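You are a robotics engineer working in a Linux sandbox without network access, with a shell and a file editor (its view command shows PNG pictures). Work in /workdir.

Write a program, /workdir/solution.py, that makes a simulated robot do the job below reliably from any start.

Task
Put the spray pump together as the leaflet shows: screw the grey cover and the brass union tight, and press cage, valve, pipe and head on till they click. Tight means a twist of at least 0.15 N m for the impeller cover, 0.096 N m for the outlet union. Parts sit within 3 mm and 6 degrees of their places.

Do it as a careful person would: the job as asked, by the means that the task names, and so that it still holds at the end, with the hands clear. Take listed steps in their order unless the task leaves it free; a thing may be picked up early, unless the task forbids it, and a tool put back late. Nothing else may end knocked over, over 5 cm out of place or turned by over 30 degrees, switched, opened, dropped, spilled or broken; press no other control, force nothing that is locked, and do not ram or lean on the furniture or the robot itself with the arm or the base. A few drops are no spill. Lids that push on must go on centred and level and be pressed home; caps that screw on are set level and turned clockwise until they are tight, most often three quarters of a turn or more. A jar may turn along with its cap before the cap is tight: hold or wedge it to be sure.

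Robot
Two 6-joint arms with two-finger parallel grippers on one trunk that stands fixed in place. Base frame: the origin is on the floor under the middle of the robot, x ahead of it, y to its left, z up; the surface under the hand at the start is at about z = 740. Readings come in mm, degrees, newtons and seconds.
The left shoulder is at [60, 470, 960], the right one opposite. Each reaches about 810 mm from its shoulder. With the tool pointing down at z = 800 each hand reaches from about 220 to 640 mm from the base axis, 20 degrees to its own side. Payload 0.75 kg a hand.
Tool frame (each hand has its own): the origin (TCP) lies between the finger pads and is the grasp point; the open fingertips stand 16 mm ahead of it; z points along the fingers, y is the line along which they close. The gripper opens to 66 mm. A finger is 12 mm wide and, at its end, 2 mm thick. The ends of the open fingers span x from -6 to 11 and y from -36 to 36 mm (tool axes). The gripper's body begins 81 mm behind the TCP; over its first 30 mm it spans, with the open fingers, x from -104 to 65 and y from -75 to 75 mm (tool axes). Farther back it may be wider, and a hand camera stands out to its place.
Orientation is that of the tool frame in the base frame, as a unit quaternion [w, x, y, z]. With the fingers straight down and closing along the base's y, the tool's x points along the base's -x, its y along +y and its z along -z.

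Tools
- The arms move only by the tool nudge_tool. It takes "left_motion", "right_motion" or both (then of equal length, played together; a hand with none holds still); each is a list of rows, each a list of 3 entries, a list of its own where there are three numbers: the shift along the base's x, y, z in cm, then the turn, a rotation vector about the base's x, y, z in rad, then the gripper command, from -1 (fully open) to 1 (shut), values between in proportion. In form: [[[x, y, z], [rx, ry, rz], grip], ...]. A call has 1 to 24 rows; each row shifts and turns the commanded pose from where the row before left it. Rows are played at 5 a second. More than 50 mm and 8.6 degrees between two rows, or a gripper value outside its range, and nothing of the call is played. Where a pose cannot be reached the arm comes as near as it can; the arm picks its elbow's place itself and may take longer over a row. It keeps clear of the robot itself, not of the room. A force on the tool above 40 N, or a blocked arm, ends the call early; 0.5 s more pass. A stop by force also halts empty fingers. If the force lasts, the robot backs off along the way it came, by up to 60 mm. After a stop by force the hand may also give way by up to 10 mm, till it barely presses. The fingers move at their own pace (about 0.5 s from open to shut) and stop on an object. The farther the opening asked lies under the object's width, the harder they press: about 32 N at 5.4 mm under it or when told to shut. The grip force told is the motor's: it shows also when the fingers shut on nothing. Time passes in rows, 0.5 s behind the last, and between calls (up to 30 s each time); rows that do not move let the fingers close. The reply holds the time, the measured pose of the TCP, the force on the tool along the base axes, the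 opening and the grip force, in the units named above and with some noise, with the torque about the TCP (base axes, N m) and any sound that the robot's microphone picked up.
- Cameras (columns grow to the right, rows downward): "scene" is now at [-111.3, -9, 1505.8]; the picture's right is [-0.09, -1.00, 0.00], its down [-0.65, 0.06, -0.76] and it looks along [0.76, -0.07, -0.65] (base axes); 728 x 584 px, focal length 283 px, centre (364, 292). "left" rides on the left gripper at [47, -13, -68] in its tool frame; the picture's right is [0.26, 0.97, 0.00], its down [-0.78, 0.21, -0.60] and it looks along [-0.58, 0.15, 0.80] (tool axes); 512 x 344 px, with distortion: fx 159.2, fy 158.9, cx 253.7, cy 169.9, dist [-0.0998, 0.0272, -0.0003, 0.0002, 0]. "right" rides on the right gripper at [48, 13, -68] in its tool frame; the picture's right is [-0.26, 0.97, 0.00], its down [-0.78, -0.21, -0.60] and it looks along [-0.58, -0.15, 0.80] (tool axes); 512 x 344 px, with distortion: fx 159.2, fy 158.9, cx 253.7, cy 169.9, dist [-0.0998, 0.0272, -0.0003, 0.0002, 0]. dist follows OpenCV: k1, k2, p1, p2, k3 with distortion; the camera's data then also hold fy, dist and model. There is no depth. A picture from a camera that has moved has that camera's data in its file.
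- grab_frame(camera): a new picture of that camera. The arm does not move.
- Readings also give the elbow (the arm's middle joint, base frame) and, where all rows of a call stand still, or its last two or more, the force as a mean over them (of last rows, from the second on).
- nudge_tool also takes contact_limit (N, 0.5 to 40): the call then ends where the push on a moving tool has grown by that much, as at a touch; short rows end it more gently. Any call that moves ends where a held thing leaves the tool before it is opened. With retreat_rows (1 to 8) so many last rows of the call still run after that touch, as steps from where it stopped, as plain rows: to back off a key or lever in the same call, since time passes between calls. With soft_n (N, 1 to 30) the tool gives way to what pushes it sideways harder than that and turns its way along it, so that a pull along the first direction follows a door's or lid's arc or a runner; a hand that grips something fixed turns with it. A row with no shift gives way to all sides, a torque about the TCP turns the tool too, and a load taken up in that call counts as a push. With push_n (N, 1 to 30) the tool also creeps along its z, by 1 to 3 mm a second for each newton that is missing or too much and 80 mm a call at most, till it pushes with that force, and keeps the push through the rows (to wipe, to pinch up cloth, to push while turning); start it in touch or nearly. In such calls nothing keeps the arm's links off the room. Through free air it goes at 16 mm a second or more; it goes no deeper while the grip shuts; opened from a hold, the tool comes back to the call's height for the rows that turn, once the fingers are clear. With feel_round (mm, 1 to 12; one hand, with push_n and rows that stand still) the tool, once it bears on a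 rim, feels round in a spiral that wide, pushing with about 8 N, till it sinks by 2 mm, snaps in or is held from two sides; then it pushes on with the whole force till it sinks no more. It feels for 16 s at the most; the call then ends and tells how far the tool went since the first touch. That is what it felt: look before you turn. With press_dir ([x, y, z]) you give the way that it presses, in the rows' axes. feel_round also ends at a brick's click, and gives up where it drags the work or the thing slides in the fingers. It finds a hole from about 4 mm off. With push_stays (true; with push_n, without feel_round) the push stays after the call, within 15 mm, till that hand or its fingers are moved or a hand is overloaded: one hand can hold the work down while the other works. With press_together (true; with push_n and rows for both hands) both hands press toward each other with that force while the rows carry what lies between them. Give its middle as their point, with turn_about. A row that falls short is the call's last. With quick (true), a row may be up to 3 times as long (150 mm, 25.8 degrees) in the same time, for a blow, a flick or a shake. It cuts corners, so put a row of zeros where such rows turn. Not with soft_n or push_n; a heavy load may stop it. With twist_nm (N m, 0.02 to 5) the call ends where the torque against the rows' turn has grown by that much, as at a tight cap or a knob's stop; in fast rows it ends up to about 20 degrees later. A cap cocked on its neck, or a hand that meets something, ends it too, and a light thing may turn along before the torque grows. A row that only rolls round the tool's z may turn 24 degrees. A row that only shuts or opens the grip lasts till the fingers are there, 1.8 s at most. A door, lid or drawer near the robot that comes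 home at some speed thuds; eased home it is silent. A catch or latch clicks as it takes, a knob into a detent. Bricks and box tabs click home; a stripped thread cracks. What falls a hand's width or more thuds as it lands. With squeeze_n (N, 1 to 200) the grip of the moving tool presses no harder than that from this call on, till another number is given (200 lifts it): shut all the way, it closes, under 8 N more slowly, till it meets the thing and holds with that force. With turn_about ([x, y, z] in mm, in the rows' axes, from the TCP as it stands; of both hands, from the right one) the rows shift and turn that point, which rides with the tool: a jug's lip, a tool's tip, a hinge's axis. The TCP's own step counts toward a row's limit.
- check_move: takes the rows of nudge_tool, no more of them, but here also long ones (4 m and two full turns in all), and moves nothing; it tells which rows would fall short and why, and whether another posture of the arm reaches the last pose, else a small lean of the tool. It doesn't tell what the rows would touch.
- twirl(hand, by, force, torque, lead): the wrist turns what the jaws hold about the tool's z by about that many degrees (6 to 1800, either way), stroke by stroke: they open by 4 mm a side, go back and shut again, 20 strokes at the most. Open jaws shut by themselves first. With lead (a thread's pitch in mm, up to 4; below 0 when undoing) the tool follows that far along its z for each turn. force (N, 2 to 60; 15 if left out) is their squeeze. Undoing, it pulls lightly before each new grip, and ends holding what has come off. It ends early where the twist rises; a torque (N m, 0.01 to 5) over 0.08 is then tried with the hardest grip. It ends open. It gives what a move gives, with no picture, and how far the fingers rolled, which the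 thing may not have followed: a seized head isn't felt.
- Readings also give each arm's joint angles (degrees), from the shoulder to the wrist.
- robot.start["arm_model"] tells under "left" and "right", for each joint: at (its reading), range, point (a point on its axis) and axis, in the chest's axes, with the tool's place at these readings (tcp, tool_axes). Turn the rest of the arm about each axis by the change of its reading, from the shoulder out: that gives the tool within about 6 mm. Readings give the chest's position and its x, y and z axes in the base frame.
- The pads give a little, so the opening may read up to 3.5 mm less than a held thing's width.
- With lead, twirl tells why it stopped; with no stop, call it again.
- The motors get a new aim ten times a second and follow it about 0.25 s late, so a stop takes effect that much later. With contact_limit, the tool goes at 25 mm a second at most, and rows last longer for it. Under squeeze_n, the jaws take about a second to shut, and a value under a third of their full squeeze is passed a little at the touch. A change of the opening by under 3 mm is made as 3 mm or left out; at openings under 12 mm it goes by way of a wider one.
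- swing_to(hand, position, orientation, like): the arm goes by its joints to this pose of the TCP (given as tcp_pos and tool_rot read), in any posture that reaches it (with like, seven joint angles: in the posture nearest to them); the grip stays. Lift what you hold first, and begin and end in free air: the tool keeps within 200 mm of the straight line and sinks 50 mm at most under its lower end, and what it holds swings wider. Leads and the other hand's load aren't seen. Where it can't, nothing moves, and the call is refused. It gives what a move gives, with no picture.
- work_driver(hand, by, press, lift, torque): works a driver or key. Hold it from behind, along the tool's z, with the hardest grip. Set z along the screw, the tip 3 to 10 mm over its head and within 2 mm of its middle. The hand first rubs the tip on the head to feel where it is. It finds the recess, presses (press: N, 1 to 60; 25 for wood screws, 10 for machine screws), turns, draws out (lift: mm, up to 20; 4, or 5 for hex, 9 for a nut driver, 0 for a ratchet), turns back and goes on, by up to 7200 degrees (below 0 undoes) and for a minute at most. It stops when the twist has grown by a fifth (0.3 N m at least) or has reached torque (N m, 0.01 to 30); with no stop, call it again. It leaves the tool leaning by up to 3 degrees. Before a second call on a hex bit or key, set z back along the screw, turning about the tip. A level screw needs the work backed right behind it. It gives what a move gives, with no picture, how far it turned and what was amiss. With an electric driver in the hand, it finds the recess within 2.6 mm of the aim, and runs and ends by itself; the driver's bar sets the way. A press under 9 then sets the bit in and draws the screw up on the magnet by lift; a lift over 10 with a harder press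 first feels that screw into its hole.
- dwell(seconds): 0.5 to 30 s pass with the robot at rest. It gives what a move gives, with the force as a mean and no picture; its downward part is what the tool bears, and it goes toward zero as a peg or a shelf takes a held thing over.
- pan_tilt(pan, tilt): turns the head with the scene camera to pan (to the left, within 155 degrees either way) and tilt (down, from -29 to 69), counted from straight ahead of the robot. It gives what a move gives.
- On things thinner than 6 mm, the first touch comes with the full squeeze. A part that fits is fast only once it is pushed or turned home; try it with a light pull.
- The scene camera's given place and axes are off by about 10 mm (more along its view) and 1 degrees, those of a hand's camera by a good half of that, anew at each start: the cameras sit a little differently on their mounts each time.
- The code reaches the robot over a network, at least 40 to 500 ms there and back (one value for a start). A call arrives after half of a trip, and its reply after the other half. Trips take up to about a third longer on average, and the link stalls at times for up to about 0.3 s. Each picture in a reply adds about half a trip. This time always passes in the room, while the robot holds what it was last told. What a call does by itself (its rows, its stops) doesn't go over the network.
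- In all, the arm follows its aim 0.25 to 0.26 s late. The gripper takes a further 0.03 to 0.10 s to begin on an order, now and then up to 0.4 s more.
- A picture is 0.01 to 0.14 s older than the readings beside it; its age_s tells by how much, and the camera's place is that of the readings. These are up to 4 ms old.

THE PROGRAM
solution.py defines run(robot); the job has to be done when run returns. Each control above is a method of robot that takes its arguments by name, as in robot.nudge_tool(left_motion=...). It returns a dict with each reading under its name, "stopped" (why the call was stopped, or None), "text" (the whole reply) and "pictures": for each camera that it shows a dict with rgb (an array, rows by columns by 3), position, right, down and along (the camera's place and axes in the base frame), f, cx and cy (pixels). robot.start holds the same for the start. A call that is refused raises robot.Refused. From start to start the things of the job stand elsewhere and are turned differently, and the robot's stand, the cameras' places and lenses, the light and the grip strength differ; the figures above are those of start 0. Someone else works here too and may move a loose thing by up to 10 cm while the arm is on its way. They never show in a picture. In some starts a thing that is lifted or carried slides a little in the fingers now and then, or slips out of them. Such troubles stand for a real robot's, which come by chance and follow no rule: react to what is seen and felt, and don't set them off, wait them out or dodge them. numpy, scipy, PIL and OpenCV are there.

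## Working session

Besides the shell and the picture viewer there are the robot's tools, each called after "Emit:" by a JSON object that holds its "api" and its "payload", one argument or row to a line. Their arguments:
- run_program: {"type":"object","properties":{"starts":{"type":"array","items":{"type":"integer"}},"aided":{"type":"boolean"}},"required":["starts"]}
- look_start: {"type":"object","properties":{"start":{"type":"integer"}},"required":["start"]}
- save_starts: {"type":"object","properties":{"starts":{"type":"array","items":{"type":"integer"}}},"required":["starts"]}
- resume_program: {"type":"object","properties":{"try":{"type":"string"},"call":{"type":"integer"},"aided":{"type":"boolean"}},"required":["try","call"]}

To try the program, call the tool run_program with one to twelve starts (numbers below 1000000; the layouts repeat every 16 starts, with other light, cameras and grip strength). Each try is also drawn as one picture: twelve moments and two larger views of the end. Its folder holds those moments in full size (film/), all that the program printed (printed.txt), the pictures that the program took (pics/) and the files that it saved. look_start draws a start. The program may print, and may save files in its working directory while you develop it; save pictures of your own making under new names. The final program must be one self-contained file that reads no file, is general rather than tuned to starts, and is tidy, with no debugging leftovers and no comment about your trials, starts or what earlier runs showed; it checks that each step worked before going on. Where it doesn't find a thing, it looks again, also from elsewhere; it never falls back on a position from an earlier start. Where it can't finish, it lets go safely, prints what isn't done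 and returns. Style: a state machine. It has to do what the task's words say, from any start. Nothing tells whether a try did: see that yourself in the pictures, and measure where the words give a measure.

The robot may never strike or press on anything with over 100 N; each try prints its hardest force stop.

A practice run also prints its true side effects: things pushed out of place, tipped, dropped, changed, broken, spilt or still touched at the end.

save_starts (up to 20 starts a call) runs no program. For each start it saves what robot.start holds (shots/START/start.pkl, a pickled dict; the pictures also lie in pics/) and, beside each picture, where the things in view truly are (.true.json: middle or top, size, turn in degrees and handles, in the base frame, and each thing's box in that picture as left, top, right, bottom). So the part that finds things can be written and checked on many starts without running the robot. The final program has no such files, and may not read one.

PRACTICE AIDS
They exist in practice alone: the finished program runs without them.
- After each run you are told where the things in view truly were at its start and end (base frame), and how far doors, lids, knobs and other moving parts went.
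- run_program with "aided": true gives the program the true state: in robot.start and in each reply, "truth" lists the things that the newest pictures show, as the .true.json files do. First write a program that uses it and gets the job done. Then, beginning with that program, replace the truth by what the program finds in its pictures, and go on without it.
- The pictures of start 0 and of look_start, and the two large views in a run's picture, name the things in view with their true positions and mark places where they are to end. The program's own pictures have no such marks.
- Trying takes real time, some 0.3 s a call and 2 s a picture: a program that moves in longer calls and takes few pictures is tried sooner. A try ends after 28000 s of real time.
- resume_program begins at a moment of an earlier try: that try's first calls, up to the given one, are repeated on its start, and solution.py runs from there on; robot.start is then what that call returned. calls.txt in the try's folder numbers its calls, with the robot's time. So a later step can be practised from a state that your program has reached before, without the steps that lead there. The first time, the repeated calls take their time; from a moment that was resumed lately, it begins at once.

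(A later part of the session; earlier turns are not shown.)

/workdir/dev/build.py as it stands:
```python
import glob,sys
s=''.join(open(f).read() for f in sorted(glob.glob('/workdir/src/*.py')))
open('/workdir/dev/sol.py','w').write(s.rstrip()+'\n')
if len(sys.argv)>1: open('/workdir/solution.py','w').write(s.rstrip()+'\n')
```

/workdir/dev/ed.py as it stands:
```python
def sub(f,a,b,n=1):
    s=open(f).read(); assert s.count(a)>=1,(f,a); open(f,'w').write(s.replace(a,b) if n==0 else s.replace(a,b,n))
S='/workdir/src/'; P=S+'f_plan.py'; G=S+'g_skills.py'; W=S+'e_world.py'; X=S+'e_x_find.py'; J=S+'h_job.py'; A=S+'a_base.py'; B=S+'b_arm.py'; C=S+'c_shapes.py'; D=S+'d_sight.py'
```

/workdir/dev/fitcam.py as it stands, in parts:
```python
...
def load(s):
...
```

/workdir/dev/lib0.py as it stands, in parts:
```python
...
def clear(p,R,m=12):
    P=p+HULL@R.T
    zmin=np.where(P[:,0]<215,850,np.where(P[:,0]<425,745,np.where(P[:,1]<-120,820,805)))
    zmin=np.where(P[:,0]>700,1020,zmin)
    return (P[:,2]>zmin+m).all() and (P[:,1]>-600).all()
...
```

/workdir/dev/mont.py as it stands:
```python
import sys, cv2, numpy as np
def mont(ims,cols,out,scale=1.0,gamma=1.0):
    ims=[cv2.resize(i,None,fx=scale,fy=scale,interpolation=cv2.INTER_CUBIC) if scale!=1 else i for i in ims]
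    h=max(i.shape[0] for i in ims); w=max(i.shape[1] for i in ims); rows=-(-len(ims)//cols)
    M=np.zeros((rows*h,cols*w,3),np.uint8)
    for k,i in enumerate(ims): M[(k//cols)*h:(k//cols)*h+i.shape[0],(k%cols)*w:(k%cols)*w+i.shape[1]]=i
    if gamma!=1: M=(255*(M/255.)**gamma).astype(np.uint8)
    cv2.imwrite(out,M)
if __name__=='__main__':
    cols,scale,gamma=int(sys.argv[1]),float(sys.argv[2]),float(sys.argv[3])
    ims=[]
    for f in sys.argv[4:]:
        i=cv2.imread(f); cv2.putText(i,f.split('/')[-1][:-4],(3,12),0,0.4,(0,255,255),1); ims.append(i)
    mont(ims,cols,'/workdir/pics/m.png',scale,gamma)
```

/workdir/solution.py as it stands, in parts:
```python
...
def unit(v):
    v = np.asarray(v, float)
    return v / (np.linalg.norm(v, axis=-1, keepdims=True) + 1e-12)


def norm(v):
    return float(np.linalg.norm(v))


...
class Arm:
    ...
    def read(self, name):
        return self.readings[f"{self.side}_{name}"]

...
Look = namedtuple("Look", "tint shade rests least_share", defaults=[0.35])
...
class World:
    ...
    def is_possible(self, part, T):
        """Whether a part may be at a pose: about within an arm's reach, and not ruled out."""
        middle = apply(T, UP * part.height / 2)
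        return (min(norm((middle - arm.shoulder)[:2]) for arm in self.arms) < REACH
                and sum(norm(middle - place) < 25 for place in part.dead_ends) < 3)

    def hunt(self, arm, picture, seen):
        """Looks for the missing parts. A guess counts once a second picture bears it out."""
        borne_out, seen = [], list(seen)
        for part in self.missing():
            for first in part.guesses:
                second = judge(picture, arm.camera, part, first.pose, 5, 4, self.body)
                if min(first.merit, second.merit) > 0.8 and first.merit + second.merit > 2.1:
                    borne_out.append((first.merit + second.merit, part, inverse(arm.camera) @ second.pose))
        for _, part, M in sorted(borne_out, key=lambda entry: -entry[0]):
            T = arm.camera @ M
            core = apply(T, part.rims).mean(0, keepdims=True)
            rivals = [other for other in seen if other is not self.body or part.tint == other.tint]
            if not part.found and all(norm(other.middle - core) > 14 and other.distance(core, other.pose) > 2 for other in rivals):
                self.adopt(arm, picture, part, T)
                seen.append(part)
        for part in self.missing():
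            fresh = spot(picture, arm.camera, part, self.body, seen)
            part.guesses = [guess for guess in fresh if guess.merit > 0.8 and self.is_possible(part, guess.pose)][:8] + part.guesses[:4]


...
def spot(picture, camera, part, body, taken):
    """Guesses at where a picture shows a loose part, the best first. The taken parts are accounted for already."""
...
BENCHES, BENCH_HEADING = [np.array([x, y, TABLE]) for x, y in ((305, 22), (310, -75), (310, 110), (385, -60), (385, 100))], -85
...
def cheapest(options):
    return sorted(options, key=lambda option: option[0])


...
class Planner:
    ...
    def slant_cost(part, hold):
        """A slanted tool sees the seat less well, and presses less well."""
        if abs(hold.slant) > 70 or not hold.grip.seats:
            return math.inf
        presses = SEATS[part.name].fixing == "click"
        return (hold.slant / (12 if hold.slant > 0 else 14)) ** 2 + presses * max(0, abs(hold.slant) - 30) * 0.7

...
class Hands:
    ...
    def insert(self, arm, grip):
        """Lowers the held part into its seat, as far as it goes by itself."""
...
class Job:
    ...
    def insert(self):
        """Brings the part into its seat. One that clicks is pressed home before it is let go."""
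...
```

View /workdir/runs/083_start161/film.png

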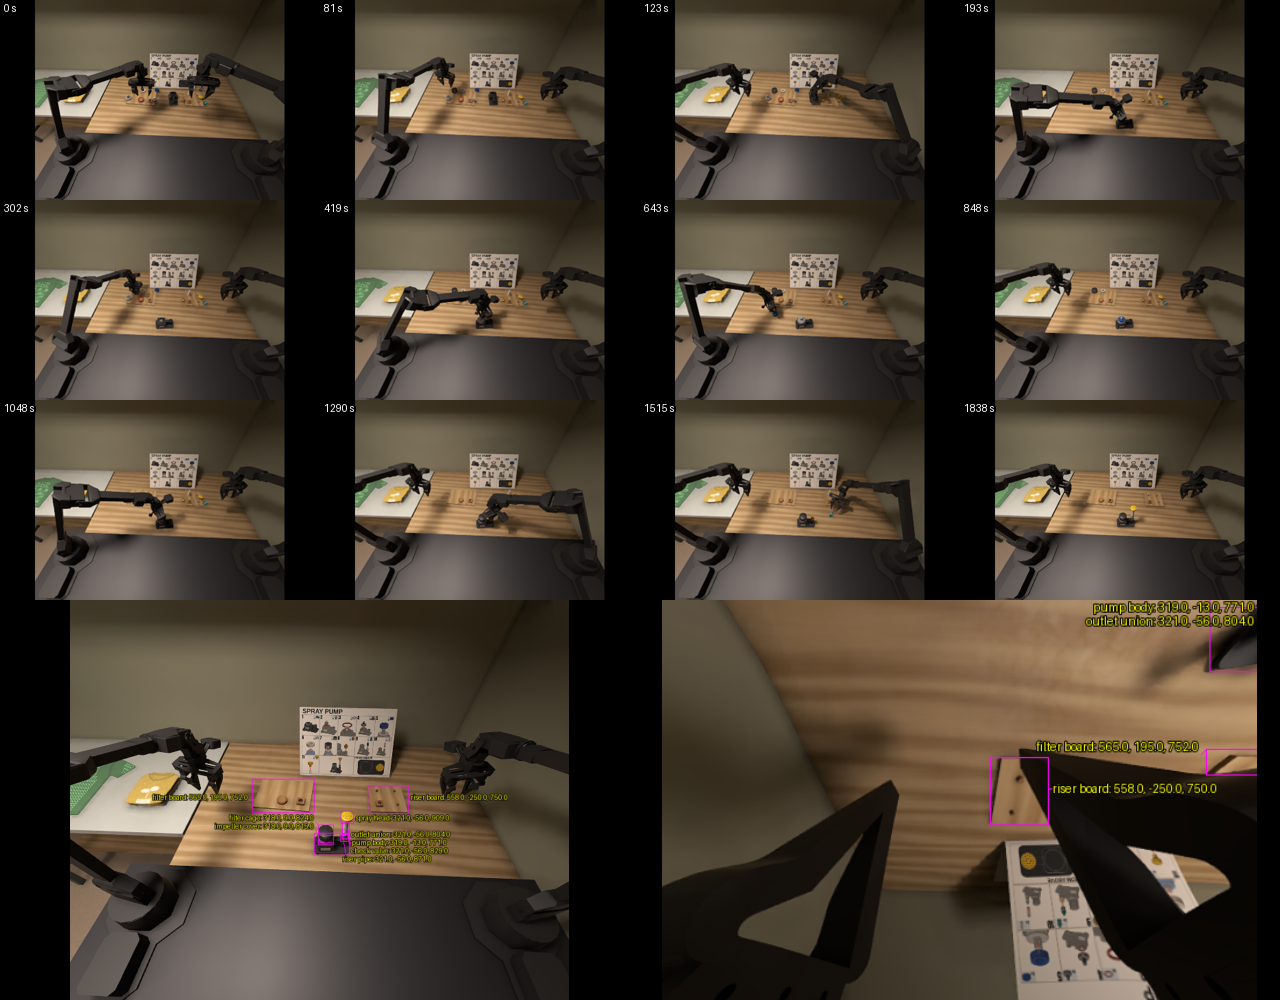

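```bash
cd /workdir && cat > dev/atcall.py <<'E'
"pictures just before/after given calls of an unaided try -> pics/m.png"
import sys,glob,json,os
run=sys.argv[1]; calls=[l.split() for l in open('/workdir/runs/%s/calls.txt'%run)]
grabs=[int(c[0]) for c in calls if c[3]=='grab_frame']
pics=sorted((f for f in glob.glob('/workdir/runs/%s/pics/*.png'%run) if not os.path.basename(f).startswith('000_')),key=lambda f:int(os.path.basename(f).split('_')[0]))
out=[]
for n in map(int,sys.argv[2:]):
    k=sum(g<n for g in grabs)
    for i in (k-1,k): out.append(pics[i]); print(n,grabs[i],os.path.basename(pics[i]),json.load(open(pics[i][:-3]+'json'))['position'])
os.system('python3 /workdir/dev/mont.py 4 0.75 0.7 '+' '.join(out))
E
python3 dev/atcall.py 083_start161 371 410 445 599 906 1069; sed -n '1055,1073p' runs/083_start161/calls.txt
```

```text
371 366 407_left.png [324.5, -27.8, 882.5]
371 381 422_left.png [269.5, 83.6, 948.6]
410 408 451_left.png [571.4, 99.2, 775.8]
410 411 454_left.png [569.9, 99.9, 773.1]
445 443 487_left.png [333.9, 234.5, 822.5]
445 446 490_left.png [333.2, 235.9, 820.9]
599 597 647_left.png [574.2, 233.2, 814.9]
599 600 650_left.png [572.4, 233.5, 813.1]
906 897 955_right.png [354.2, -17.2, 884.4]
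906 925 983_right.png [278.5, -113.4, 940.0]
1069 1062 1123_right.png [284.4, -81.3, 911.2]
1069 1074 1135_right.png [277.6, -116.2, 966.5]
1055 1624.2 s nudge_tool
1056 1625.2 s nudge_tool
1057 1626.3 s nudge_tool
1058 1627.3 s nudge_tool
1059 1628.3 s nudge_tool
1060 1629.4 s nudge_tool
1061 1630.6 s nudge_tool
1062 1630.6 s grab_frame
1063 1632.4 s nudge_tool
1064 1633.8 s nudge_tool
1065 1635.1 s nudge_tool
1066 1636.5 s nudge_tool
1067 1637.8 s nudge_tool
1068 1639.1 s nudge_tool
1069 1639.8 s swing_to
1070 1641.2 s nudge_tool
1071 1642.5 s nudge_tool
1072 1644.7 s nudge_tool
1073 1646.1 s nudge_tool
```

View /workdir/pics/m.png

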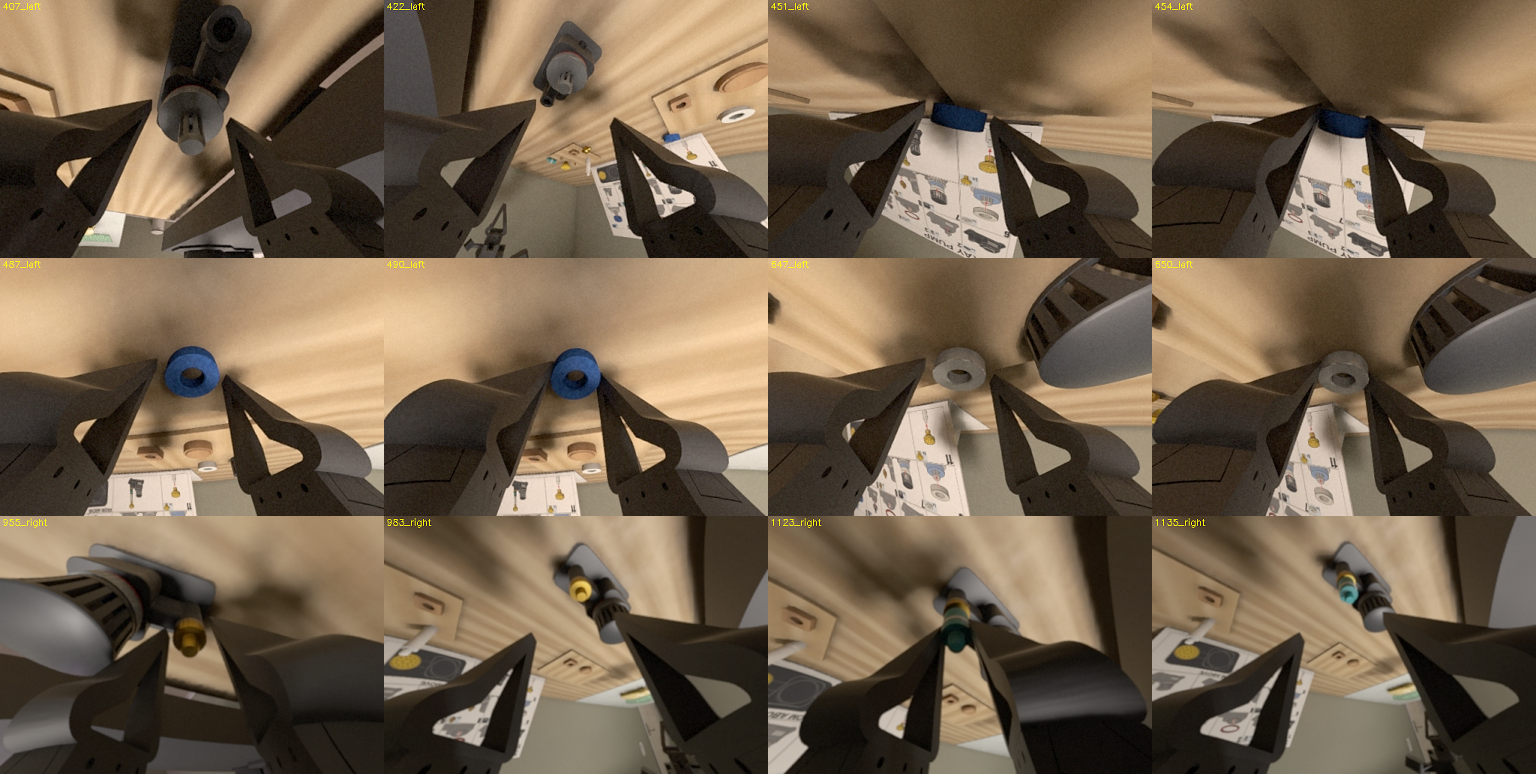

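```bash
cd /workdir && awk 'length>132 {print FILENAME":"FNR": "length": "$0}' src/*.py; grep -n "#" src/*.py | grep -v "# ---" | cut -c1-190
```

```text
src/c_shapes.py:104: 134:     ROOT = np.array([(x, y, z) for y in (7.5, 29.0) for x, z in ((16, -33), (25, -42), (25, -56), (18, -71), (-22, -71), (-27, -53))])
src/c_shapes.py:115: 138:             found.append((self.shift + start + along * (end - start), unit(end - start) + 0 * along, outward + 0 * along, np.ones(count)))
src/c_shapes.py:161: 142:          "cage": Look("grey", -1.0, (0, 90, 180)), "union": Look("yellow", -0.6, (90, 51, 122, 0, 180)), "valve": Look("teal", -0.3, (0, 90)),
src/d_sight.py:162: 133:         return np.where(clear[rows, best] > 0, steps[best] + 0.25 * (a - c) / np.minimum(a - 2 * b + c, -1e-6), 0), clear[rows, best]
src/e_world.py:292: 136:             part.guesses = [guess for guess in fresh if guess.merit > 0.8 and self.is_possible(part, guess.pose)][:8] + part.guesses[:4]
src/f_plan.py:135: 139:             wanted = np.minimum(20, np.minimum(at_ends[0] - 1 + 4 * np.arange(len(path)), at_ends[1] - 1 + 4 * np.arange(len(path))[::-1]))
src/f_plan.py:249: 136:             return norm(spot - BENCHES[0]) + 4 * sum(max(0, far - norm((part.middle - middle)[:2])) for part, far in zip(loose, ranges))
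src/f_plan.py:285: 139:         for hold in [] if part.name == "body" else cheapest(hold._replace(cost=hold.cost + self.slant_cost(part, hold)) for hold in holds):
src/a_base.py:17:PLATE, LEAFLET = 184.0, 680.0  # The robot's base plate ends at the one x; the leaflet leans back from beyond the other.
src/b_arm.py:36:    # kinematics
src/b_arm.py:81:    # readings
src/b_arm.py:130:    # motion
src/c_shapes.py:152:# The middle of the union's collar, and a turn about it.
src/c_shapes.py:156:# A part's colour, its log brightness against the wood, the tilts at which it comes to rest, and how much of it shows
src/c_shapes.py:157:# that colour at least while nothing covers it.
src/d_sight.py:5:# Colours as log(red / green) and log(blue / green), taken against those of the table's wood.
src/e_world.py:85:            # The joints' errors tilt the tool by degrees, but at the fingertips they cancel to within a few mm.
src/e_world.py:100:    # the filter
src/e_world.py:177:    # pictures
src/f_plan.py:5:# Where a part is taken, and its width there. The rubber seal stays round if it is taken by its wall, at that radius,
src/f_plan.py:6:# and foam if the fingers only close to a set opening. Heavy parts lie deeper in the fingers. Some grips only serve to
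src/f_plan.py:7:# turn a part over. The body is taken by its neck, or by the cover once that is on.
src/f_plan.py:21:# The steps in their order. A part goes on the body's axis at x, led by the part that it is "on". Its foot enters its
src/f_plan.py:22:# seat at one height, stops by itself at the next and is home at the last. Fingertips can press on its shoulder.
src/f_plan.py:36:# Where the fingertips go to turn a part, its width there, its turn till it is home, the push (N) that keeps the body
src/f_plan.py:37:# from turning along, and the twist (N m) to end with, which leaves a margin for the wrist's own friction.
src/f_plan.py:41:# For setting a part down to take it anew: the tilt at which it is let go and the one at which it then rests.
src/f_plan.py:47:# Places for the body's neck, first the one where both arms reach the pump well, and the body's heading there.
src/f_plan.py:59:# A way to take a part: the slant is the tool's angle to the part's axis. Unless it is direct, the part is set down again.
src/f_plan.py:172:                # With the outer finger lower, the inner one scrapes over the peg and does not ride up over the seal.
src/g_skills.py:13:    # getting about
src/g_skills.py:91:    # looking
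src/g_skills.py:171:    # taking and letting go
src/g_skills.py:295:            # A lying part is brought back down to the table, or it would roll away.
src/g_skills.py:304:    # fitting
src/g_skills.py:359:                # The seal's far side dips behind the neck first; drawing the seal back then centres it.
```

```bash
cd /workdir && cat > /tmp/e5.py <<'E'
import sys; sys.path.insert(0,'/workdir/dev')
from ed import *
sub(C,'''    ROOT = np.array([(x, y, z) for y in (7.5, 29.0) for x, z in ((16, -33), (25, -42), (25, -56), (18, -71), (-22, -71), (-27, -53))])''',
'''    ROOT = np.array([(x, y, z) for y in (7.5, 29.0)
                     for x, z in ((16, -33), (25, -42), (25, -56), (18, -71), (-22, -71), (-27, -53))])''')
sub(C,'''unit(end - start) + 0 * along, outward + 0 * along, np.ones(count)))''','''unit(end - start) + 0 * along,
                          outward + 0 * along, np.ones(count)))''')
sub(C,'''"union": Look("yellow", -0.6, (90, 51, 122, 0, 180)), "valve": Look("teal", -0.3, (0, 90)),
         "pipe": Look("grey", 0.1, (0, 90), 0), "head"''','''"union": Look("yellow", -0.6, (90, 51, 122, 0, 180)),
         "valve": Look("teal", -0.3, (0, 90)), "pipe": Look("grey", 0.1, (0, 90), 0), "head"''')
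sub(D,'''        return np.where(clear[rows, best] > 0, steps[best] + 0.25 * (a - c) / np.minimum(a - 2 * b + c, -1e-6), 0), clear[rows, best]''',
'''        peaks = steps[best] + 0.25 * (a - c) / np.minimum(a - 2 * b + c, -1e-6)
        return np.where(clear[rows, best] > 0, peaks, 0), clear[rows, best]''')
sub(W,'''            fresh = spot(picture, arm.camera, part, self.body, seen)
            part.guesses = [guess for guess in fresh if guess.merit > 0.8 and self.is_possible(part, guess.pose)][:8] + part.guesses[:4]''',
'''            fresh = [guess for guess in spot(picture, arm.camera, part, self.body, seen) if guess.merit > 0.8]
            part.guesses = [guess for guess in fresh if self.is_possible(part, guess.pose)][:8] + part.guesses[:4]''')
sub(P,'''            wanted = np.minimum(20, np.minimum(at_ends[0] - 1 + 4 * np.arange(len(path)), at_ends[1] - 1 + 4 * np.arange(len(path))[::-1]))''',
'''            ramp = 4 * np.arange(len(path)) - 1
            wanted = np.minimum(20, np.minimum(at_ends[0] + ramp, at_ends[1] + ramp[::-1]))''')
sub(P,'''            return norm(spot - BENCHES[0]) + 4 * sum(max(0, far - norm((part.middle - middle)[:2])) for part, far in zip(loose, ranges))''',
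'''            crowding = sum(max(0, far - norm((part.middle - middle)[:2])) for part, far in zip(loose, ranges))
            return norm(spot - BENCHES[0]) + 4 * crowding''')
sub(P,'''        for hold in [] if part.name == "body" else cheapest(hold._replace(cost=hold.cost + self.slant_cost(part, hold)) for hold in holds):
''','''        direct = [] if part.name == "body" else holds
        for hold in cheapest(hold._replace(cost=hold.cost + self.slant_cost(part, hold)) for hold in direct):
''')
sub(A,'''PLATE, LEAFLET = 184.0, 680.0  # The robot's base plate ends at the one x; the leaflet leans back from beyond the other.
''','''PLATE = 184.0  # The robot's base plate overhangs the table up to this x.
LEAFLET = 680.0  # The leaflet leans back from somewhere beyond this x.
''')
E
python3 /tmp/e5.py && python3 dev/build.py x && python3 -c "import ast;ast.parse(open('solution.py').read())" && diff <(cat dev/final_083.py) solution.py | grep -c '^[<>]' && cd dev && timeout 250 python3 dry.py '[10]' && timeout 250 python3 evalspot.py 16 2>&1 | tail -5; cd /workdir; rm -rf src_086; cp -r src src_086; cp solution.py dev/final_086.py
```

```text
62
10 10s body R20/7>5 | impe L10/6 | seal L0/3 | cove L0/0 | blue L-30/8 | whit L20/4 | cage L10/1 | unio R90/28>t90,h90 R-50/16 | valv R50/17>t0,h133 R0/0 | pipe R20/3 | head R10/1
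Traceback (most recent call last):
  File "/workdir/dev/evalspot.py", line 20, in <module>
    prev=(n,spot(p,e['cam'],part,taken)[:8]); continue
            ~~~~^^^^^^^^^^^^^^^^^^^^^^^
TypeError: spot() missing 1 required positional argument: 'taken'
```

Emit:
{"api": "run_program", "payload": {
  "starts": [162,163,164,165,166,167,168,169,170,171,172,173]
}}

```text
start 162: the program ran to its end; ended at 1873 s after 1176 calls; force stops 0; side effects: none; picture: runs/086_start162/film.png
truly, at the start (base frame, mm): pump body middle [534.0, -98.0, 771.0], turned -13.0 degrees; impeller middle [450.0, 46.0, 754.0], turned -44.0 degrees; seal ring middle [517.0, 186.0, 763.0], turned -90.0 degrees; coarse filter ring middle [590.0, 167.0, 756.0], turned 61.0 degrees; fine filter ring middle [462.0, 111.0, 752.0], turned 84.0 degrees; impeller cover middle [466.0, 287.0, 767.0], turned 172.0 degrees; filter cage middle [583.0, 266.0, 765.0], turned 172.0 degrees; outlet union middle [502.0, -256.0, 762.0], turned -158.0 degrees; check valve middle [492.0, -316.0, 760.0], turned -91.0 degrees; riser pipe middle [591.0, -215.0, 783.0], turned -87.0 degrees; spray head middle [591.0, -319.0, 764.0], turned 89.0 degrees; filter board middle [559.0, 186.0, 752.0], turned -90.0 degrees
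truly, at the end (base frame, mm): pump body middle [296.0, 3.0, 771.0], turned -83.0 degrees; seal ring middle [292.0, 24.0, 794.0], turned -116.0 degrees; coarse filter ring middle [292.0, 25.0, 815.0], turned 51.0 degrees; fine filter ring middle [293.0, 25.0, 828.0], turned -154.0 degrees; impeller cover middle [293.0, 25.0, 815.0], turned 126.0 degrees; filter cage middle [293.0, 25.0, 824.0], turned 150.0 degrees; outlet union middle [301.0, -40.0, 804.0], turned -123.0 degrees; check valve middle [301.0, -40.0, 829.0], turned 32.0 degrees; riser pipe middle [301.0, -40.0, 871.0], turned -57.0 degrees; spray head middle [301.0, -41.0, 909.0], turned 141.0 degrees; riser board middle [552.0, -256.0, 750.0], turned -87.0 degrees; filter board middle [557.0, 186.0, 752.0], turned -90.0 degrees
cover: turned by 729 degrees to a twist of 0.51 N m
white ring: it is no longer where it was
union: turned by 1092 degrees to a twist of 0.35 N m
The pump is put together.

start 163: the program ran to its end; ended at 1784 s after 1080 calls; force stops 0; side effects: none; picture: runs/086_start163/film.png
truly, at the start (base frame, mm): pump body middle [593.0, -45.0, 771.0], turned 16.0 degrees; impeller middle [481.0, 110.0, 774.0], turned -2.0 degrees; seal ring middle [517.0, 186.0, 763.0], turned -90.0 degrees; coarse filter ring middle [592.0, 68.0, 756.0], turned -97.0 degrees; fine filter ring middle [579.0, 202.0, 755.0], turned 101.0 degrees; impeller cover middle [517.0, 269.0, 769.0], turned -90.0 degrees; filter cage middle [596.0, 285.0, 765.0], turned -59.0 degrees; outlet union middle [547.0, -190.0, 762.0], turned 162.0 degrees; check valve middle [498.0, -337.0, 753.0], turned 158.0 degrees; riser pipe middle [597.0, -211.0, 783.0], turned -90.0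 degrees; spray head middle [557.0, -314.0, 764.0], turned 59.0 degrees; riser board middle [559.0, -249.0, 750.0], turned -90.0 degrees; filter board middle [559.0, 186.0, 752.0], turned -90.0 degrees
truly, at the end (base frame, mm): pump body middle [321.0, -2.0, 771.0], turned -86.0 degrees; seal ring middle [320.0, 20.0, 794.0], turned -165.0 degrees; coarse filter ring middle [320.0, 20.0, 815.0], turned -111.0 degrees; fine filter ring middle [319.0, 20.0, 828.0], turned 55.0 degrees; impeller cover middle [320.0, 20.0, 815.0], turned -157.0 degrees; filter cage middle [320.0, 20.0, 824.0], turned -120.0 degrees; outlet union middle [324.0, -44.0, 804.0], turned 55.0 degrees; check valve middle [324.0, -44.0, 829.0], turned -117.0 degrees; riser pipe middle [325.0, -45.0, 871.0], turned -69.0 degrees; spray head middle [324.0, -45.0, 909.0], turned 101.0 degrees; riser board middle [557.0, -250.0, 750.0], turned -89.0 degrees; filter board middle [558.0, 184.0, 752.0], turned -90.0 degrees
cover: turned by 728 degrees to a twist of 0.51 N m
union: the right arm was stopped (stopped in row 6 (right hand): the held thing left the tool; the commanded pose is now the measured one)
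union: turned by 1095 degrees to a twist of 0.34 N m
The pump is put together.

start 164: the program ran to its end; ended at 1847 s after 1059 calls; force stops 0; side effects: none; picture: runs/086_start164/film.png
truly, at the start (base frame, mm): pump body middle [550.0, -69.0, 771.0], turned 30.0 degrees; impeller middle [507.0, 121.0, 774.0], turned -96.0 degrees; seal ring middle [515.0, 201.0, 763.0], turned -96.0 degrees; coarse filter ring middle [590.0, 112.0, 756.0], turned -96.0 degrees; fine filter ring middle [582.0, 199.0, 755.0], turned -105.0 degrees; impeller cover middle [531.0, 312.0, 769.0], turned 16.0 degrees; filter cage middle [642.0, 265.0, 765.0], turned 49.0 degrees; outlet union middle [549.0, -229.0, 762.0], turned 88.0 degrees; check valve middle [412.0, -280.0, 751.0], turned -8.0 degrees; riser pipe middle [590.0, -194.0, 783.0], turned -89.0 degrees; spray head middle [622.0, -296.0, 764.0], turned -9.0 degrees; riser board middle [552.0, -232.0, 750.0], turned -89.0 degrees; folded yellow t-shirt middle [570.0, 776.0, 750.0], turned -91.0 degrees
truly, at the end (base frame, mm): pump body middle [317.0, 4.0, 771.0], turned -92.0 degrees; seal ring middle [319.0, 26.0, 794.0], turned -152.0 degrees; coarse filter ring middle [318.0, 25.0, 815.0], turned 127.0 degrees; fine filter ring middle [318.0, 25.0, 828.0], turned -78.0 degrees; impeller cover middle [318.0, 26.0, 815.0], turned -46.0 degrees; filter cage middle [318.0, 26.0, 824.0], turned -3.0 degrees; outlet union middle [316.0, -39.0, 804.0], turned -127.0 degrees; check valve middle [316.0, -39.0, 829.0], turned 9.0 degrees; riser pipe middle [316.0, -39.0, 871.0], turned -22.0 degrees; spray head middle [316.0, -39.0, 909.0], turned 30.0 degrees; riser board middle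 [551.0, -232.0, 750.0], turned -89.0 degrees; filter board middle [558.0, 196.0, 752.0], turned -96.0 degrees
cover: turned by 729 degrees to a twist of 0.51 N m
white ring: it is not to be seen in the hand
union: turned by 1094 degrees to a twist of 0.42 N m
The pump is put together.

start 165: the program ran to its end; ended at 2196 s after 1285 calls; force stops 0; side effects: none; picture: runs/086_start165/film.png
truly, at the start (base frame, mm): pump body middle [601.0, -80.0, 771.0], turned -21.0 degrees; impeller middle [546.0, 102.0, 774.0], turned -60.0 degrees; seal ring middle [517.0, 186.0, 763.0], turned -90.0 degrees; coarse filter ring middle [592.0, 169.0, 756.0], turned -82.0 degrees; fine filter ring middle [475.0, 100.0, 755.0], turned -81.0 degrees; impeller cover middle [517.0, 269.0, 769.0], turned -90.0 degrees; filter cage middle [614.0, 287.0, 765.0], turned 110.0 degrees; outlet union middle [642.0, -219.0, 753.0], turned -144.0 degrees; check valve middle [564.0, -266.0, 760.0], turned -54.0 degrees; riser pipe middle [592.0, -220.0, 783.0], turned -87.0 degrees; spray head middle [572.0, -318.0, 764.0], turned -84.0 degrees; folded yellow t-shirt middle [570.0, 777.0, 750.0], turned -91.0 degrees; riser board middle [556.0, -260.0, 750.0], turned -87.0 degrees
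truly, at the end (base frame, mm): pump body middle [307.0, -8.0, 771.0], turned -88.0 degrees; impeller cover middle [307.0, 14.0, 815.0], turned 152.0 degrees; filter cage middle [307.0, 14.0, 824.0], turned 56.0 degrees; outlet union middle [309.0, -51.0, 804.0], turned 131.0 degrees; check valve middle [309.0, -51.0, 829.0], turned -136.0 degrees; riser pipe middle [309.0, -51.0, 871.0], turned -73.0 degrees; spray head middle [309.0, -51.0, 909.0], turned -32.0 degrees; riser board middle [548.0, -253.0, 750.0], turned -82.0 degrees; filter board middle [558.0, 185.0, 752.0], turned -89.0 degrees
cover: turned by 728 degrees to a twist of 0.54 N m
union: something is in the fingers' way
union: something is in the fingers' way
union: it is not in the hand
union: there is no way to take it
union: turned by 1093 degrees to a twist of 0.36 N m
valve: something is in the fingers' way
pipe: it is no longer where it was
pipe: there is no way to take it
The pump is put together.

start 166: the program ran to its end; ended at 1993 s after 1374 calls; force stops 0; side effects: none; picture: runs/086_start166/film.png
truly, at the start (base frame, mm): pump body middle [525.0, -106.0, 771.0], turned 170.0 degrees; impeller middle [465.0, 91.0, 765.0], turned 176.0 degrees; seal ring middle [517.0, 186.0, 763.0], turned -90.0 degrees; coarse filter ring middle [573.0, 91.0, 756.0], turned -132.0 degrees; fine filter ring middle [622.0, 160.0, 755.0], turned 80.0 degrees; impeller cover middle [517.0, 269.0, 769.0], turned -90.0 degrees; filter cage middle [601.0, 269.0, 765.0], turned -90.0 degrees; outlet union middle [568.0, -203.0, 762.0], turned -3.0 degrees; check valve middle [552.0, -263.0, 760.0], turned 13.0 degrees; riser pipe middle [603.0, -214.0, 783.0],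 turned -93.0 degrees; spray head middle [720.0, -198.0, 755.0], turned 107.0 degrees; riser board middle [563.0, -250.0, 750.0], turned -93.0 degrees; folded yellow t-shirt middle [570.0, 776.0, 750.0], turned -91.0 degrees; filter board middle [559.0, 186.0, 752.0], turned -90.0 degrees
truly, at the end (base frame, mm): pump body middle [314.0, -23.0, 771.0], turned -116.0 degrees; seal ring middle [325.0, -2.0, 794.0], turned -167.0 degrees; coarse filter ring middle [324.0, -3.0, 815.0], turned 168.0 degrees; fine filter ring middle [324.0, -3.0, 828.0], turned 25.0 degrees; impeller cover middle [324.0, -3.0, 815.0], turned -147.0 degrees; filter cage middle [324.0, -3.0, 824.0], turned -147.0 degrees; outlet union middle [296.0, -61.0, 804.0], turned 126.0 degrees; check valve middle [296.0, -61.0, 829.0], turned 10.0 degrees; riser pipe middle [296.0, -61.0, 871.0], turned -70.0 degrees; spray head middle [295.0, -61.0, 909.0], turned 168.0 degrees; riser board middle [561.0, -249.0, 750.0], turned -93.0 degrees; filter board middle [558.0, 185.0, 752.0], turned -90.0 degrees
cover: turned by 732 degrees to a twist of 0.49 N m
union: turned by 1128 degrees to a twist of 0.34 N m
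head: it is not to be seen at its seat
The pump is put together.

start 167: the program ran to its end; ended at 1865 s after 1047 calls; force stops 0; side effects: none; picture: runs/086_start167/film.png
truly, at the start (base frame, mm): pump body middle [509.0, -32.0, 771.0], turned 136.0 degrees; impeller middle [485.0, 84.0, 774.0], turned -166.0 degrees; seal ring middle [516.0, 181.0, 763.0], turned -92.0 degrees; coarse filter ring middle [639.0, 80.0, 756.0], turned 136.0 degrees; fine filter ring middle [600.0, 178.0, 755.0], turned -92.0 degrees; impeller cover middle [508.0, 258.0, 769.0], turned -88.0 degrees; filter cage middle [625.0, 290.0, 765.0], turned 6.0 degrees; outlet union middle [499.0, -187.0, 762.0], turned -162.0 degrees; check valve middle [509.0, -246.0, 760.0], turned 44.0 degrees; riser pipe middle [607.0, -217.0, 783.0], turned -98.0 degrees; spray head middle [570.0, -268.0, 764.0], turned -9.0 degrees; filter board middle [558.0, 179.0, 752.0], turned -92.0 degrees; riser board middle [564.0, -249.0, 750.0], turned -98.0 degrees
truly, at the end (base frame, mm): pump body middle [312.0, 0.0, 771.0], turned -87.0 degrees; seal ring middle [311.0, 22.0, 794.0], turned -141.0 degrees; coarse filter ring middle [311.0, 21.0, 815.0], turned -77.0 degrees; fine filter ring middle [311.0, 21.0, 828.0], turned -121.0 degrees; impeller cover middle [311.0, 22.0, 815.0], turned -102.0 degrees; filter cage middle [311.0, 22.0, 824.0], turned -46.0 degrees; outlet union middle [314.0, -43.0, 804.0], turned -113.0 degrees; check valve middle [314.0, -43.0, 829.0], turned 60.0 degrees; riser pipe middle [314.0, -43.0, 871.0], turned -68.0 degrees; spray head middle [313.0, -42.0, 909.0], turned 31.0 degrees; riser board middle [565.0, -249.0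, 750.0], turned -98.0 degrees; filter board middle [558.0, 176.0, 752.0], turned -92.0 degrees
cover: turned by 748 degrees to a twist of 0.52 N m
union: turned by 1082 degrees to a twist of 0.34 N m
The pump is put together.

start 168: the program ran to its end; ended at 2148 s after 1147 calls; force stops 0; side effects: none; picture: runs/086_start168/film.png
truly, at the start (base frame, mm): pump body middle [594.0, -25.0, 771.0], turned -9.0 degrees; impeller middle [486.0, 113.0, 774.0], turned 138.0 degrees; seal ring middle [515.0, 197.0, 763.0], turned -87.0 degrees; coarse filter ring middle [639.0, 135.0, 756.0], turned 51.0 degrees; fine filter ring middle [629.0, 207.0, 755.0], turned -86.0 degrees; impeller cover middle [528.0, 302.0, 769.0], turned 89.0 degrees; filter cage middle [630.0, 295.0, 765.0], turned -161.0 degrees; outlet union middle [498.0, -261.0, 762.0], turned 96.0 degrees; check valve middle [536.0, -143.0, 751.0], turned -105.0 degrees; riser pipe middle [597.0, -211.0, 783.0], turned -90.0 degrees; spray head middle [567.0, -306.0, 764.0], turned -61.0 degrees; filter board middle [557.0, 199.0, 752.0], turned -87.0 degrees
truly, at the end (base frame, mm): pump body middle [307.0, -2.0, 771.0], turned -87.0 degrees; seal ring middle [306.0, 19.0, 794.0], turned -138.0 degrees; coarse filter ring middle [306.0, 19.0, 815.0], turned -81.0 degrees; fine filter ring middle [306.0, 19.0, 828.0], turned -1.0 degrees; impeller cover middle [306.0, 20.0, 815.0], turned 31.0 degrees; filter cage middle [306.0, 20.0, 824.0], turned 148.0 degrees; outlet union middle [309.0, -45.0, 804.0], turned -124.0 degrees; check valve middle [309.0, -45.0, 829.0], turned -73.0 degrees; riser pipe middle [309.0, -46.0, 871.0], turned -60.0 degrees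; spray head middle [309.0, -46.0, 909.0], turned -31.0 degrees; riser board middle [558.0, -250.0, 750.0], turned -90.0 degrees; filter board middle [558.0, 197.0, 752.0], turned -88.0 degrees
cover: turned by 742 degrees to a twist of 0.57 N m
white ring: it is not to be seen in the hand
white ring: it is not to be seen at its seat
union: turned by 1098 degrees to a twist of 0.31 N m
The pump is put together.

start 169: the program ran to its end; ended at 1469 s after 1003 calls; force stops 0; side effects: none; picture: runs/086_start169/film.png
truly, at the start (base frame, mm): pump body middle [525.0, -53.0, 771.0], turned 122.0 degrees; impeller middle [503.0, 116.0, 774.0], turned -96.0 degrees; seal ring middle [511.0, 195.0, 763.0], turned -96.0 degrees; coarse filter ring middle [637.0, 111.0, 754.0], turned -110.0 degrees; fine filter ring middle [576.0, 187.0, 755.0], turned 38.0 degrees; impeller cover middle [479.0, 281.0, 769.0], turned -169.0 degrees; filter cage middle [637.0, 315.0, 761.0], turned -110.0 degrees; outlet union middle [502.0, -252.0, 762.0], turned -136.0 degrees; check valve middle [615.0, -303.0, 760.0], turned -3.0 degrees; riser pipe middle [606.0, -234.0, 783.0], turned -106.0 degrees; spray head middle [561.0, -302.0, 764.0], turned 112.0 degrees; filter board middle [553.0, 191.0, 752.0], turned -96.0 degrees; riser board middle [559.0, -261.0, 750.0], turned -106.0 degrees
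truly, at the end (base frame, mm): pump body middle [310.0, -6.0, 771.0], turned -90.0 degrees; seal ring middle [310.0, 16.0, 794.0], turned -141.0 degrees; coarse filter ring middle [310.0, 16.0, 815.0], turned -139.0 degrees; fine filter ring middle [309.0, 15.0, 828.0], turned 1.0 degrees; impeller cover middle [309.0, 16.0, 815.0], turned 131.0 degrees; filter cage middle [309.0, 16.0, 824.0], turned -87.0 degrees; outlet union middle [310.0, -49.0, 804.0], turned -141.0 degrees; check valve middle [310.0, -49.0, 829.0], turned 18.0 degrees; riser pipe middle [310.0, -49.0, 871.0], turned -75.0 degrees; spray head middle [310.0, -49.0, 909.0], turned 152.0 degrees; riser board middle [558.0, -261.0, 750.0], turned -106.0 degrees; filter board middle [551.0, 190.0, 752.0], turned -96.0 degrees
cover: turned by 743 degrees to a twist of 0.55 N m
union: turned by 1110 degrees to a twist of 0.36 N m
The pump is put together.

start 170: the program ran to its end; ended at 1977 s after 996 calls; force stops 0; side effects: none; picture: runs/086_start170/film.png
truly, at the start (base frame, mm): pump body middle [538.0, -60.0, 771.0], turned -37.0 degrees; impeller middle [529.0, 113.0, 774.0], turned -114.0 degrees; seal ring middle [534.0, 219.0, 763.0], turned -80.0 degrees; coarse filter ring middle [606.0, 134.0, 756.0], turned 29.0 degrees; fine filter ring middle [626.0, 246.0, 755.0], turned 133.0 degrees; impeller cover middle [488.0, 298.0, 769.0], turned 82.0 degrees; filter cage middle [603.0, 315.0, 765.0], turned -80.0 degrees; outlet union middle [508.0, -173.0, 753.0], turned 70.0 degrees; check valve middle [494.0, -330.0, 760.0], turned -38.0 degrees; riser pipe middle [601.0, -220.0, 783.0], turned -87.0 degrees; spray head middle [580.0, -312.0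, 764.0], turned -109.0 degrees; filter board middle [576.0, 226.0, 752.0], turned -80.0 degrees; riser board middle [565.0, -260.0, 750.0], turned -87.0 degrees
truly, at the end (base frame, mm): pump body middle [312.0, -4.0, 771.0], turned -93.0 degrees; seal ring middle [313.0, 17.0, 794.0], turned -143.0 degrees; coarse filter ring middle [312.0, 18.0, 815.0], turned -91.0 degrees; fine filter ring middle [312.0, 18.0, 828.0], turned 96.0 degrees; impeller cover middle [313.0, 18.0, 815.0], turned 37.0 degrees; filter cage middle [313.0, 18.0, 824.0], turned -136.0 degrees; outlet union middle [309.0, -47.0, 804.0], turned 157.0 degrees; check valve middle [309.0, -47.0, 829.0], turned -26.0 degrees; riser pipe middle [310.0, -46.0, 871.0], turned -56.0 degrees; spray head middle [310.0, -45.0, 909.0], turned -118.0 degrees; riser board middle [565.0, -261.0, 750.0], turned -86.0 degrees; filter board middle [576.0, 225.0, 752.0], turned -80.0 degrees
cover: turned by 732 degrees to a twist of 0.56 N m
union: turned by 1095 degrees to a twist of 0.34 N m
The pump is put together.

start 171: the program ran to its end; ended at 3234 s after 1386 calls; force stops 1, the hardest at 49 N; side effects: none; picture: runs/086_start171/film.png
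truly, at the start (base frame, mm): pump body middle [587.0, -41.0, 771.0], turned -39.0 degrees; impeller middle [546.0, 79.0, 774.0], turned 28.0 degrees; seal ring middle [509.0, 177.0, 763.0], turned -87.0 degrees; coarse filter ring middle [631.0, 65.0, 756.0], turned 171.0 degrees; fine filter ring middle [630.0, 198.0, 755.0], turned -1.0 degrees; impeller cover middle [505.0, 260.0, 769.0], turned -87.0 degrees; filter cage middle [587.0, 290.0, 765.0], turned 32.0 degrees; outlet union middle [608.0, -240.0, 762.0], turned -89.0 degrees; check valve middle [633.0, -317.0, 753.0], turned 3.0 degrees; riser pipe middle [585.0, -196.0, 783.0], turned -78.0 degrees; spray head middle [486.0, -166.0, 755.0], turned -80.0 degrees; riser board middle [556.0, -241.0, 750.0], turned -78.0 degrees; filter board middle [551.0, 179.0, 752.0], turned -87.0 degrees; pump leaflet middle [795.0, -122.0, 873.0], turned -90.0 degrees
truly, at the end (base frame, mm): pump body middle [314.0, 2.0, 771.0], turned -85.0 degrees; impeller middle [312.0, 24.0, 781.0], turned 12.0 degrees; seal ring middle [311.0, 23.0, 794.0], turned -149.0 degrees; coarse filter ring middle [634.0, 59.0, 754.0], turned 172.0 degrees; fine filter ring middle [602.0, 180.0, 755.0], turned 7.0 degrees; impeller cover middle [312.0, 24.0, 817.0], turned 140.0 degrees; filter cage middle [587.0, 288.0, 765.0], turned 33.0 degrees; outlet union middle [608.0, -240.0, 762.0], turned -89.0 degrees; check valve middle [633.0, -317.0, 753.0], turned 3.0 degrees; riser pipe middle [585.0, -196.0, 783.0], turned -71.0 degrees; spray head middle [486.0, -166.0, 755.0], turned -80.0 degrees; riser board middle [556.0, -241.0, 750.0], turned -78.0 degrees; filter board middle [551.0, 176.0, 752.0], turned -87.0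 degrees
cover: the fingers do not close on it
cover: turned by 158 degrees to a twist of 0.52 N m
cover: the body is not to be seen
cover: it is no longer where it was
cover: it is no longer where it was
cover: it is not in the hand
cover: it is no longer where it was
Not done: cover, blue ring, white ring, cage, union, valve, pipe, head

start 172: the program ran to its end; ended at 2618 s after 1564 calls; force stops 0; side effects: none; picture: runs/086_start172/film.png
truly, at the start (base frame, mm): pump body middle [509.0, -56.0, 771.0], turned 177.0 degrees; impeller middle [557.0, 130.0, 774.0], turned -93.0 degrees; seal ring middle [517.0, 186.0, 763.0], turned -90.0 degrees; coarse filter ring middle [625.0, 163.0, 756.0], turned -165.0 degrees; fine filter ring middle [653.0, 267.0, 752.0], turned -89.0 degrees; impeller cover middle [466.0, 280.0, 767.0], turned -116.0 degrees; filter cage middle [573.0, 277.0, 765.0], turned 178.0 degrees; outlet union middle [420.0, -415.0, 753.0], turned -130.0 degrees; check valve middle [552.0, -189.0, 760.0], turned -120.0 degrees; riser pipe middle [597.0, -211.0, 783.0], turned -90.0 degrees; spray head middle [538.0, -314.0, 764.0], turned -139.0 degrees; filter board middle [559.0, 186.0, 752.0], turned -90.0 degrees; riser board middle [559.0, -249.0, 750.0], turned -90.0 degrees
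truly, at the end (base frame, mm): pump body middle [203.0, 32.0, 771.0], turned -104.0 degrees; coarse filter ring middle [626.0, 162.0, 756.0], turned -164.0 degrees; fine filter ring middle [655.0, 267.0, 752.0], turned -89.0 degrees; impeller cover middle [208.0, 53.0, 815.0], turned 72.0 degrees; filter cage middle [574.0, 277.0, 765.0], turned 178.0 degrees; outlet union middle [420.0, -415.0, 753.0], turned -130.0 degrees; check valve middle [552.0, -189.0, 760.0], turned -120.0 degrees; riser pipe middle [597.0, -211.0, 783.0], turned -90.0 degrees; spray head middle [538.0, -314.0, 764.0], turned -139.0 degrees; riser board middle [559.0, -249.0, 750.0], turned -90.0 degrees; filter board middle [560.0, 184.0, 752.0], turned -90.0 degrees
cover: the fingers do not close on it
cover: turned by 61 degrees to a twist of 0.72 N m
cover: turned by 194 degrees to a twist of 0.45 N m
cover: the fingers do not close on it
cover: the fingers do not close on it
cover: the fingers do not close on it
cover: the left arm was stopped (out of reach)
cover: the fingers do not close on it
cover: the fingers do not close on it
cover: the fingers do not close on it
cover: the fingers do not close on it
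cover: the fingers do not close on it
cover: turned by 294 degrees to a twist of 0.50 N m
cover: the fingers do not close on it
Not done: cover, blue ring, white ring, cage, union, valve, pipe, head

start 173: the program ran to its end; ended at 2127 s after 1233 calls; force stops 0; side effects: none; picture: runs/086_start173/film.png
truly, at the start (base frame, mm): pump body middle [574.0, -93.0, 771.0], turned 66.0 degrees; impeller middle [503.0, 54.0, 774.0], turned -92.0 degrees; seal ring middle [505.0, 134.0, 763.0], turned -92.0 degrees; coarse filter ring middle [603.0, 27.0, 756.0], turned -178.0 degrees; fine filter ring middle [637.0, 111.0, 753.0], turned 89.0 degrees; impeller cover middle [472.0, 245.0, 767.0], turned 17.0 degrees; filter cage middle [607.0, 262.0, 762.0], turned 158.0 degrees; outlet union middle [551.0, -311.0, 762.0], turned 155.0 degrees; check valve middle [473.0, -400.0, 751.0], turned 93.0 degrees; riser pipe middle [596.0, -263.0, 783.0], turned -92.0 degrees; spray head middle [642.0, -381.0, 755.0], turned -16.0 degrees; filter board middle [547.0, 132.0, 752.0], turned -92.0 degrees; riser board middle [557.0, -300.0, 750.0], turned -92.0 degrees
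truly, at the end (base frame, mm): pump body middle [289.0, -15.0, 771.0], turned -113.0 degrees; seal ring middle [298.0, 5.0, 794.0], turned -170.0 degrees; coarse filter ring middle [297.0, 5.0, 815.0], turned -124.0 degrees; fine filter ring middle [297.0, 5.0, 828.0], turned -42.0 degrees; impeller cover middle [297.0, 6.0, 815.0], turned -63.0 degrees; filter cage middle [297.0, 6.0, 824.0], turned 103.0 degrees; outlet union middle [272.0, -54.0, 804.0], turned -117.0 degrees; check valve middle [272.0, -54.0, 829.0], turned 134.0 degrees; riser pipe middle [272.0, -54.0, 871.0], turned -136.0 degrees; spray head middle [272.0, -53.0, 909.0], turned 39.0 degrees; riser board middle [556.0, -300.0, 750.0], turned -92.0 degrees; filter board middle [545.0, 136.0, 752.0], turned -92.0 degrees; folded yellow t-shirt middle [570.0, 727.0, 750.0], turned -91.0 degrees
cover: turned by 731 degrees to a twist of 0.48 N m
union: turned by 1135 degrees to a twist of 0.43 N m
pipe: it does not go in
The pump is put together.
```

```bash
cd /workdir; for s in 171 172; do python3 - <<E
import glob,json,os
run='086_start$s'
calls=[l.split() for l in open('/workdir/runs/%s/calls.txt'%run)]
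grabs=[(int(c[0]),c[1]) for c in calls if c[3]=='grab_frame']
pics=sorted((f for f in glob.glob('/workdir/runs/%s/pics/*.png'%run) if not os.path.basename(f).startswith('000_')),key=lambda f:int(os.path.basename(f).split('_')[0]))
print(run,len(grabs),len(pics))
for (n,t),f in zip(grabs,pics):
    if 195<n<430:
        j=json.load(open(f[:-3]+'json')); print(n,t,os.path.basename(f)[:-4],[round(x) for x in j['position']],end=' | ')
print()
E
done
```

```text
086_start171 469 469
199 341.9 231_left [277, 90, 922] | 201 345.6 233_left [342, 148, 863] | 204 353.6 237_left [496, 260, 929] | 206 358.7 239_left [404, 278, 896] | 208 362.9 241_left [450, 255, 894] | 210 364.9 243_left [451, 256, 872] | 218 375.1 252_left [452, 257, 850] | 220 377.3 254_left [451, 257, 850] | 222 380.1 256_left [450, 258, 887] | 224 383.7 258_left [274, 51, 938] | 227 386.8 261_left [274, 49, 917] | 230 390.0 264_left [273, 50, 911] | 232 391.9 267_left [274, 50, 910] | 237 397.0 272_left [273, 49, 907] | 242 402.5 277_left [273, 50, 908] | 245 405.7 280_left [273, 50, 908] | 251 414.3 287_left [275, 91, 955] | 253 418.0 289_left [341, 149, 899] | 256 428.0 292_left [324, -26, 956] | 258 430.2 294_left [325, -28, 935] | 263 436.3 300_left [325, -26, 926] | 268 442.0 305_left [326, -27, 927] | 291 472.8 329_left [324, -25, 886] | 296 478.4 334_left [325, -25, 885] | 300 483.2 339_left [326, -26, 889] | 311 510.9 351_left [323, -27, 884] | 316 517.0 356_left [326, -26, 884] | 321 523.0 361_left [326, -25, 884] | 350 569.7 392_left [324, -27, 876] | 355 580.9 397_left [325, -24, 886] | 358 588.0 400_left [325, -25, 887] | 364 603.6 407_left [286, 52, 960] | 366 609.5 409_left [266, -41, 961] | 368 616.0 411_left [284, 59, 988] | 370 622.7 413_left [259, -48, 992] | 372 628.1 416_left [270, 120, 954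] | 374 631.9 418_left [334, 183, 898] | 377 642.2 421_left [324, 7, 952] | 379 644.5 423_left [326, 5, 931] | 384 650.1 428_left [325, 6, 923] | 389 656.0 433_left [326, 4, 923] | 416 691.5 461_left [325, 6, 885] | 419 694.6 464_left [324, 6, 885] | 423 698.7 469_left [324, 6, 884] | 
086_start172 263 263
209 384.9 242_left [289, 64, 886] | 215 394.2 248_left [273, 101, 922] | 217 398.3 251_left [337, 155, 861] | 219 404.6 253_left [459, 290, 935] | 221 408.9 255_left [368, 308, 900] | 223 413.3 257_left [401, 270, 886] | 225 415.5 259_left [405, 269, 866] | 236 429.8 271_left [406, 269, 844] | 238 431.6 273_left [407, 269, 844] | 240 433.9 275_left [408, 269, 844] | 242 436.8 277_left [410, 268, 884] | 245 445.0 281_left [320, 43, 948] | 248 448.4 284_left [333, 50, 927] | 254 455.6 290_left [333, 49, 918] | 259 462.1 295_left [333, 48, 921] | 261 464.1 297_left [332, 50, 921] | 273 479.4 310_left [332, 48, 917] | 279 491.4 316_left [269, 102, 956] | 281 495.6 319_left [335, 159, 894] | 284 506.0 322_left [323, -19, 951] | 286 508.8 324_left [326, -20, 931] | 291 515.1 329_left [326, -20, 925] | 312 544.6 351_left [326, -21, 884] | 317 550.9 357_left [326, -20, 884] | 327 581.2 368_left [325, -20, 880] | 332 587.7 373_left [325, -21, 880] | 337 595.1 378_left [326, -21, 880] | 366 649.8 409_left [325, -16, 869] | 371 661.7 414_left [325, -19, 883] | 375 670.2 418_left [325, -19, 885] | 381 686.9 425_left [282, 63, 964] | 383 693.1 427_left [265, -40, 963] | 385 699.9 429_left [281, 72, 990] | 387 706.2 431_left [350, 175, 926] | 389 709.6 433_left [232, 163, 954] | 391 713.8 435_left [237, 49, 969] | 393 718.7 437_left [286, 39, 947] | 395 721.2 439_left [286, 39, 926] | 398 724.5 443_left [286, 39, 921] | 417 751.1 462_left [285, 37, 881] | 420 754.2 465_left [285, 38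, 881] | 422 756.0 467_left [285, 38, 881] | 
```

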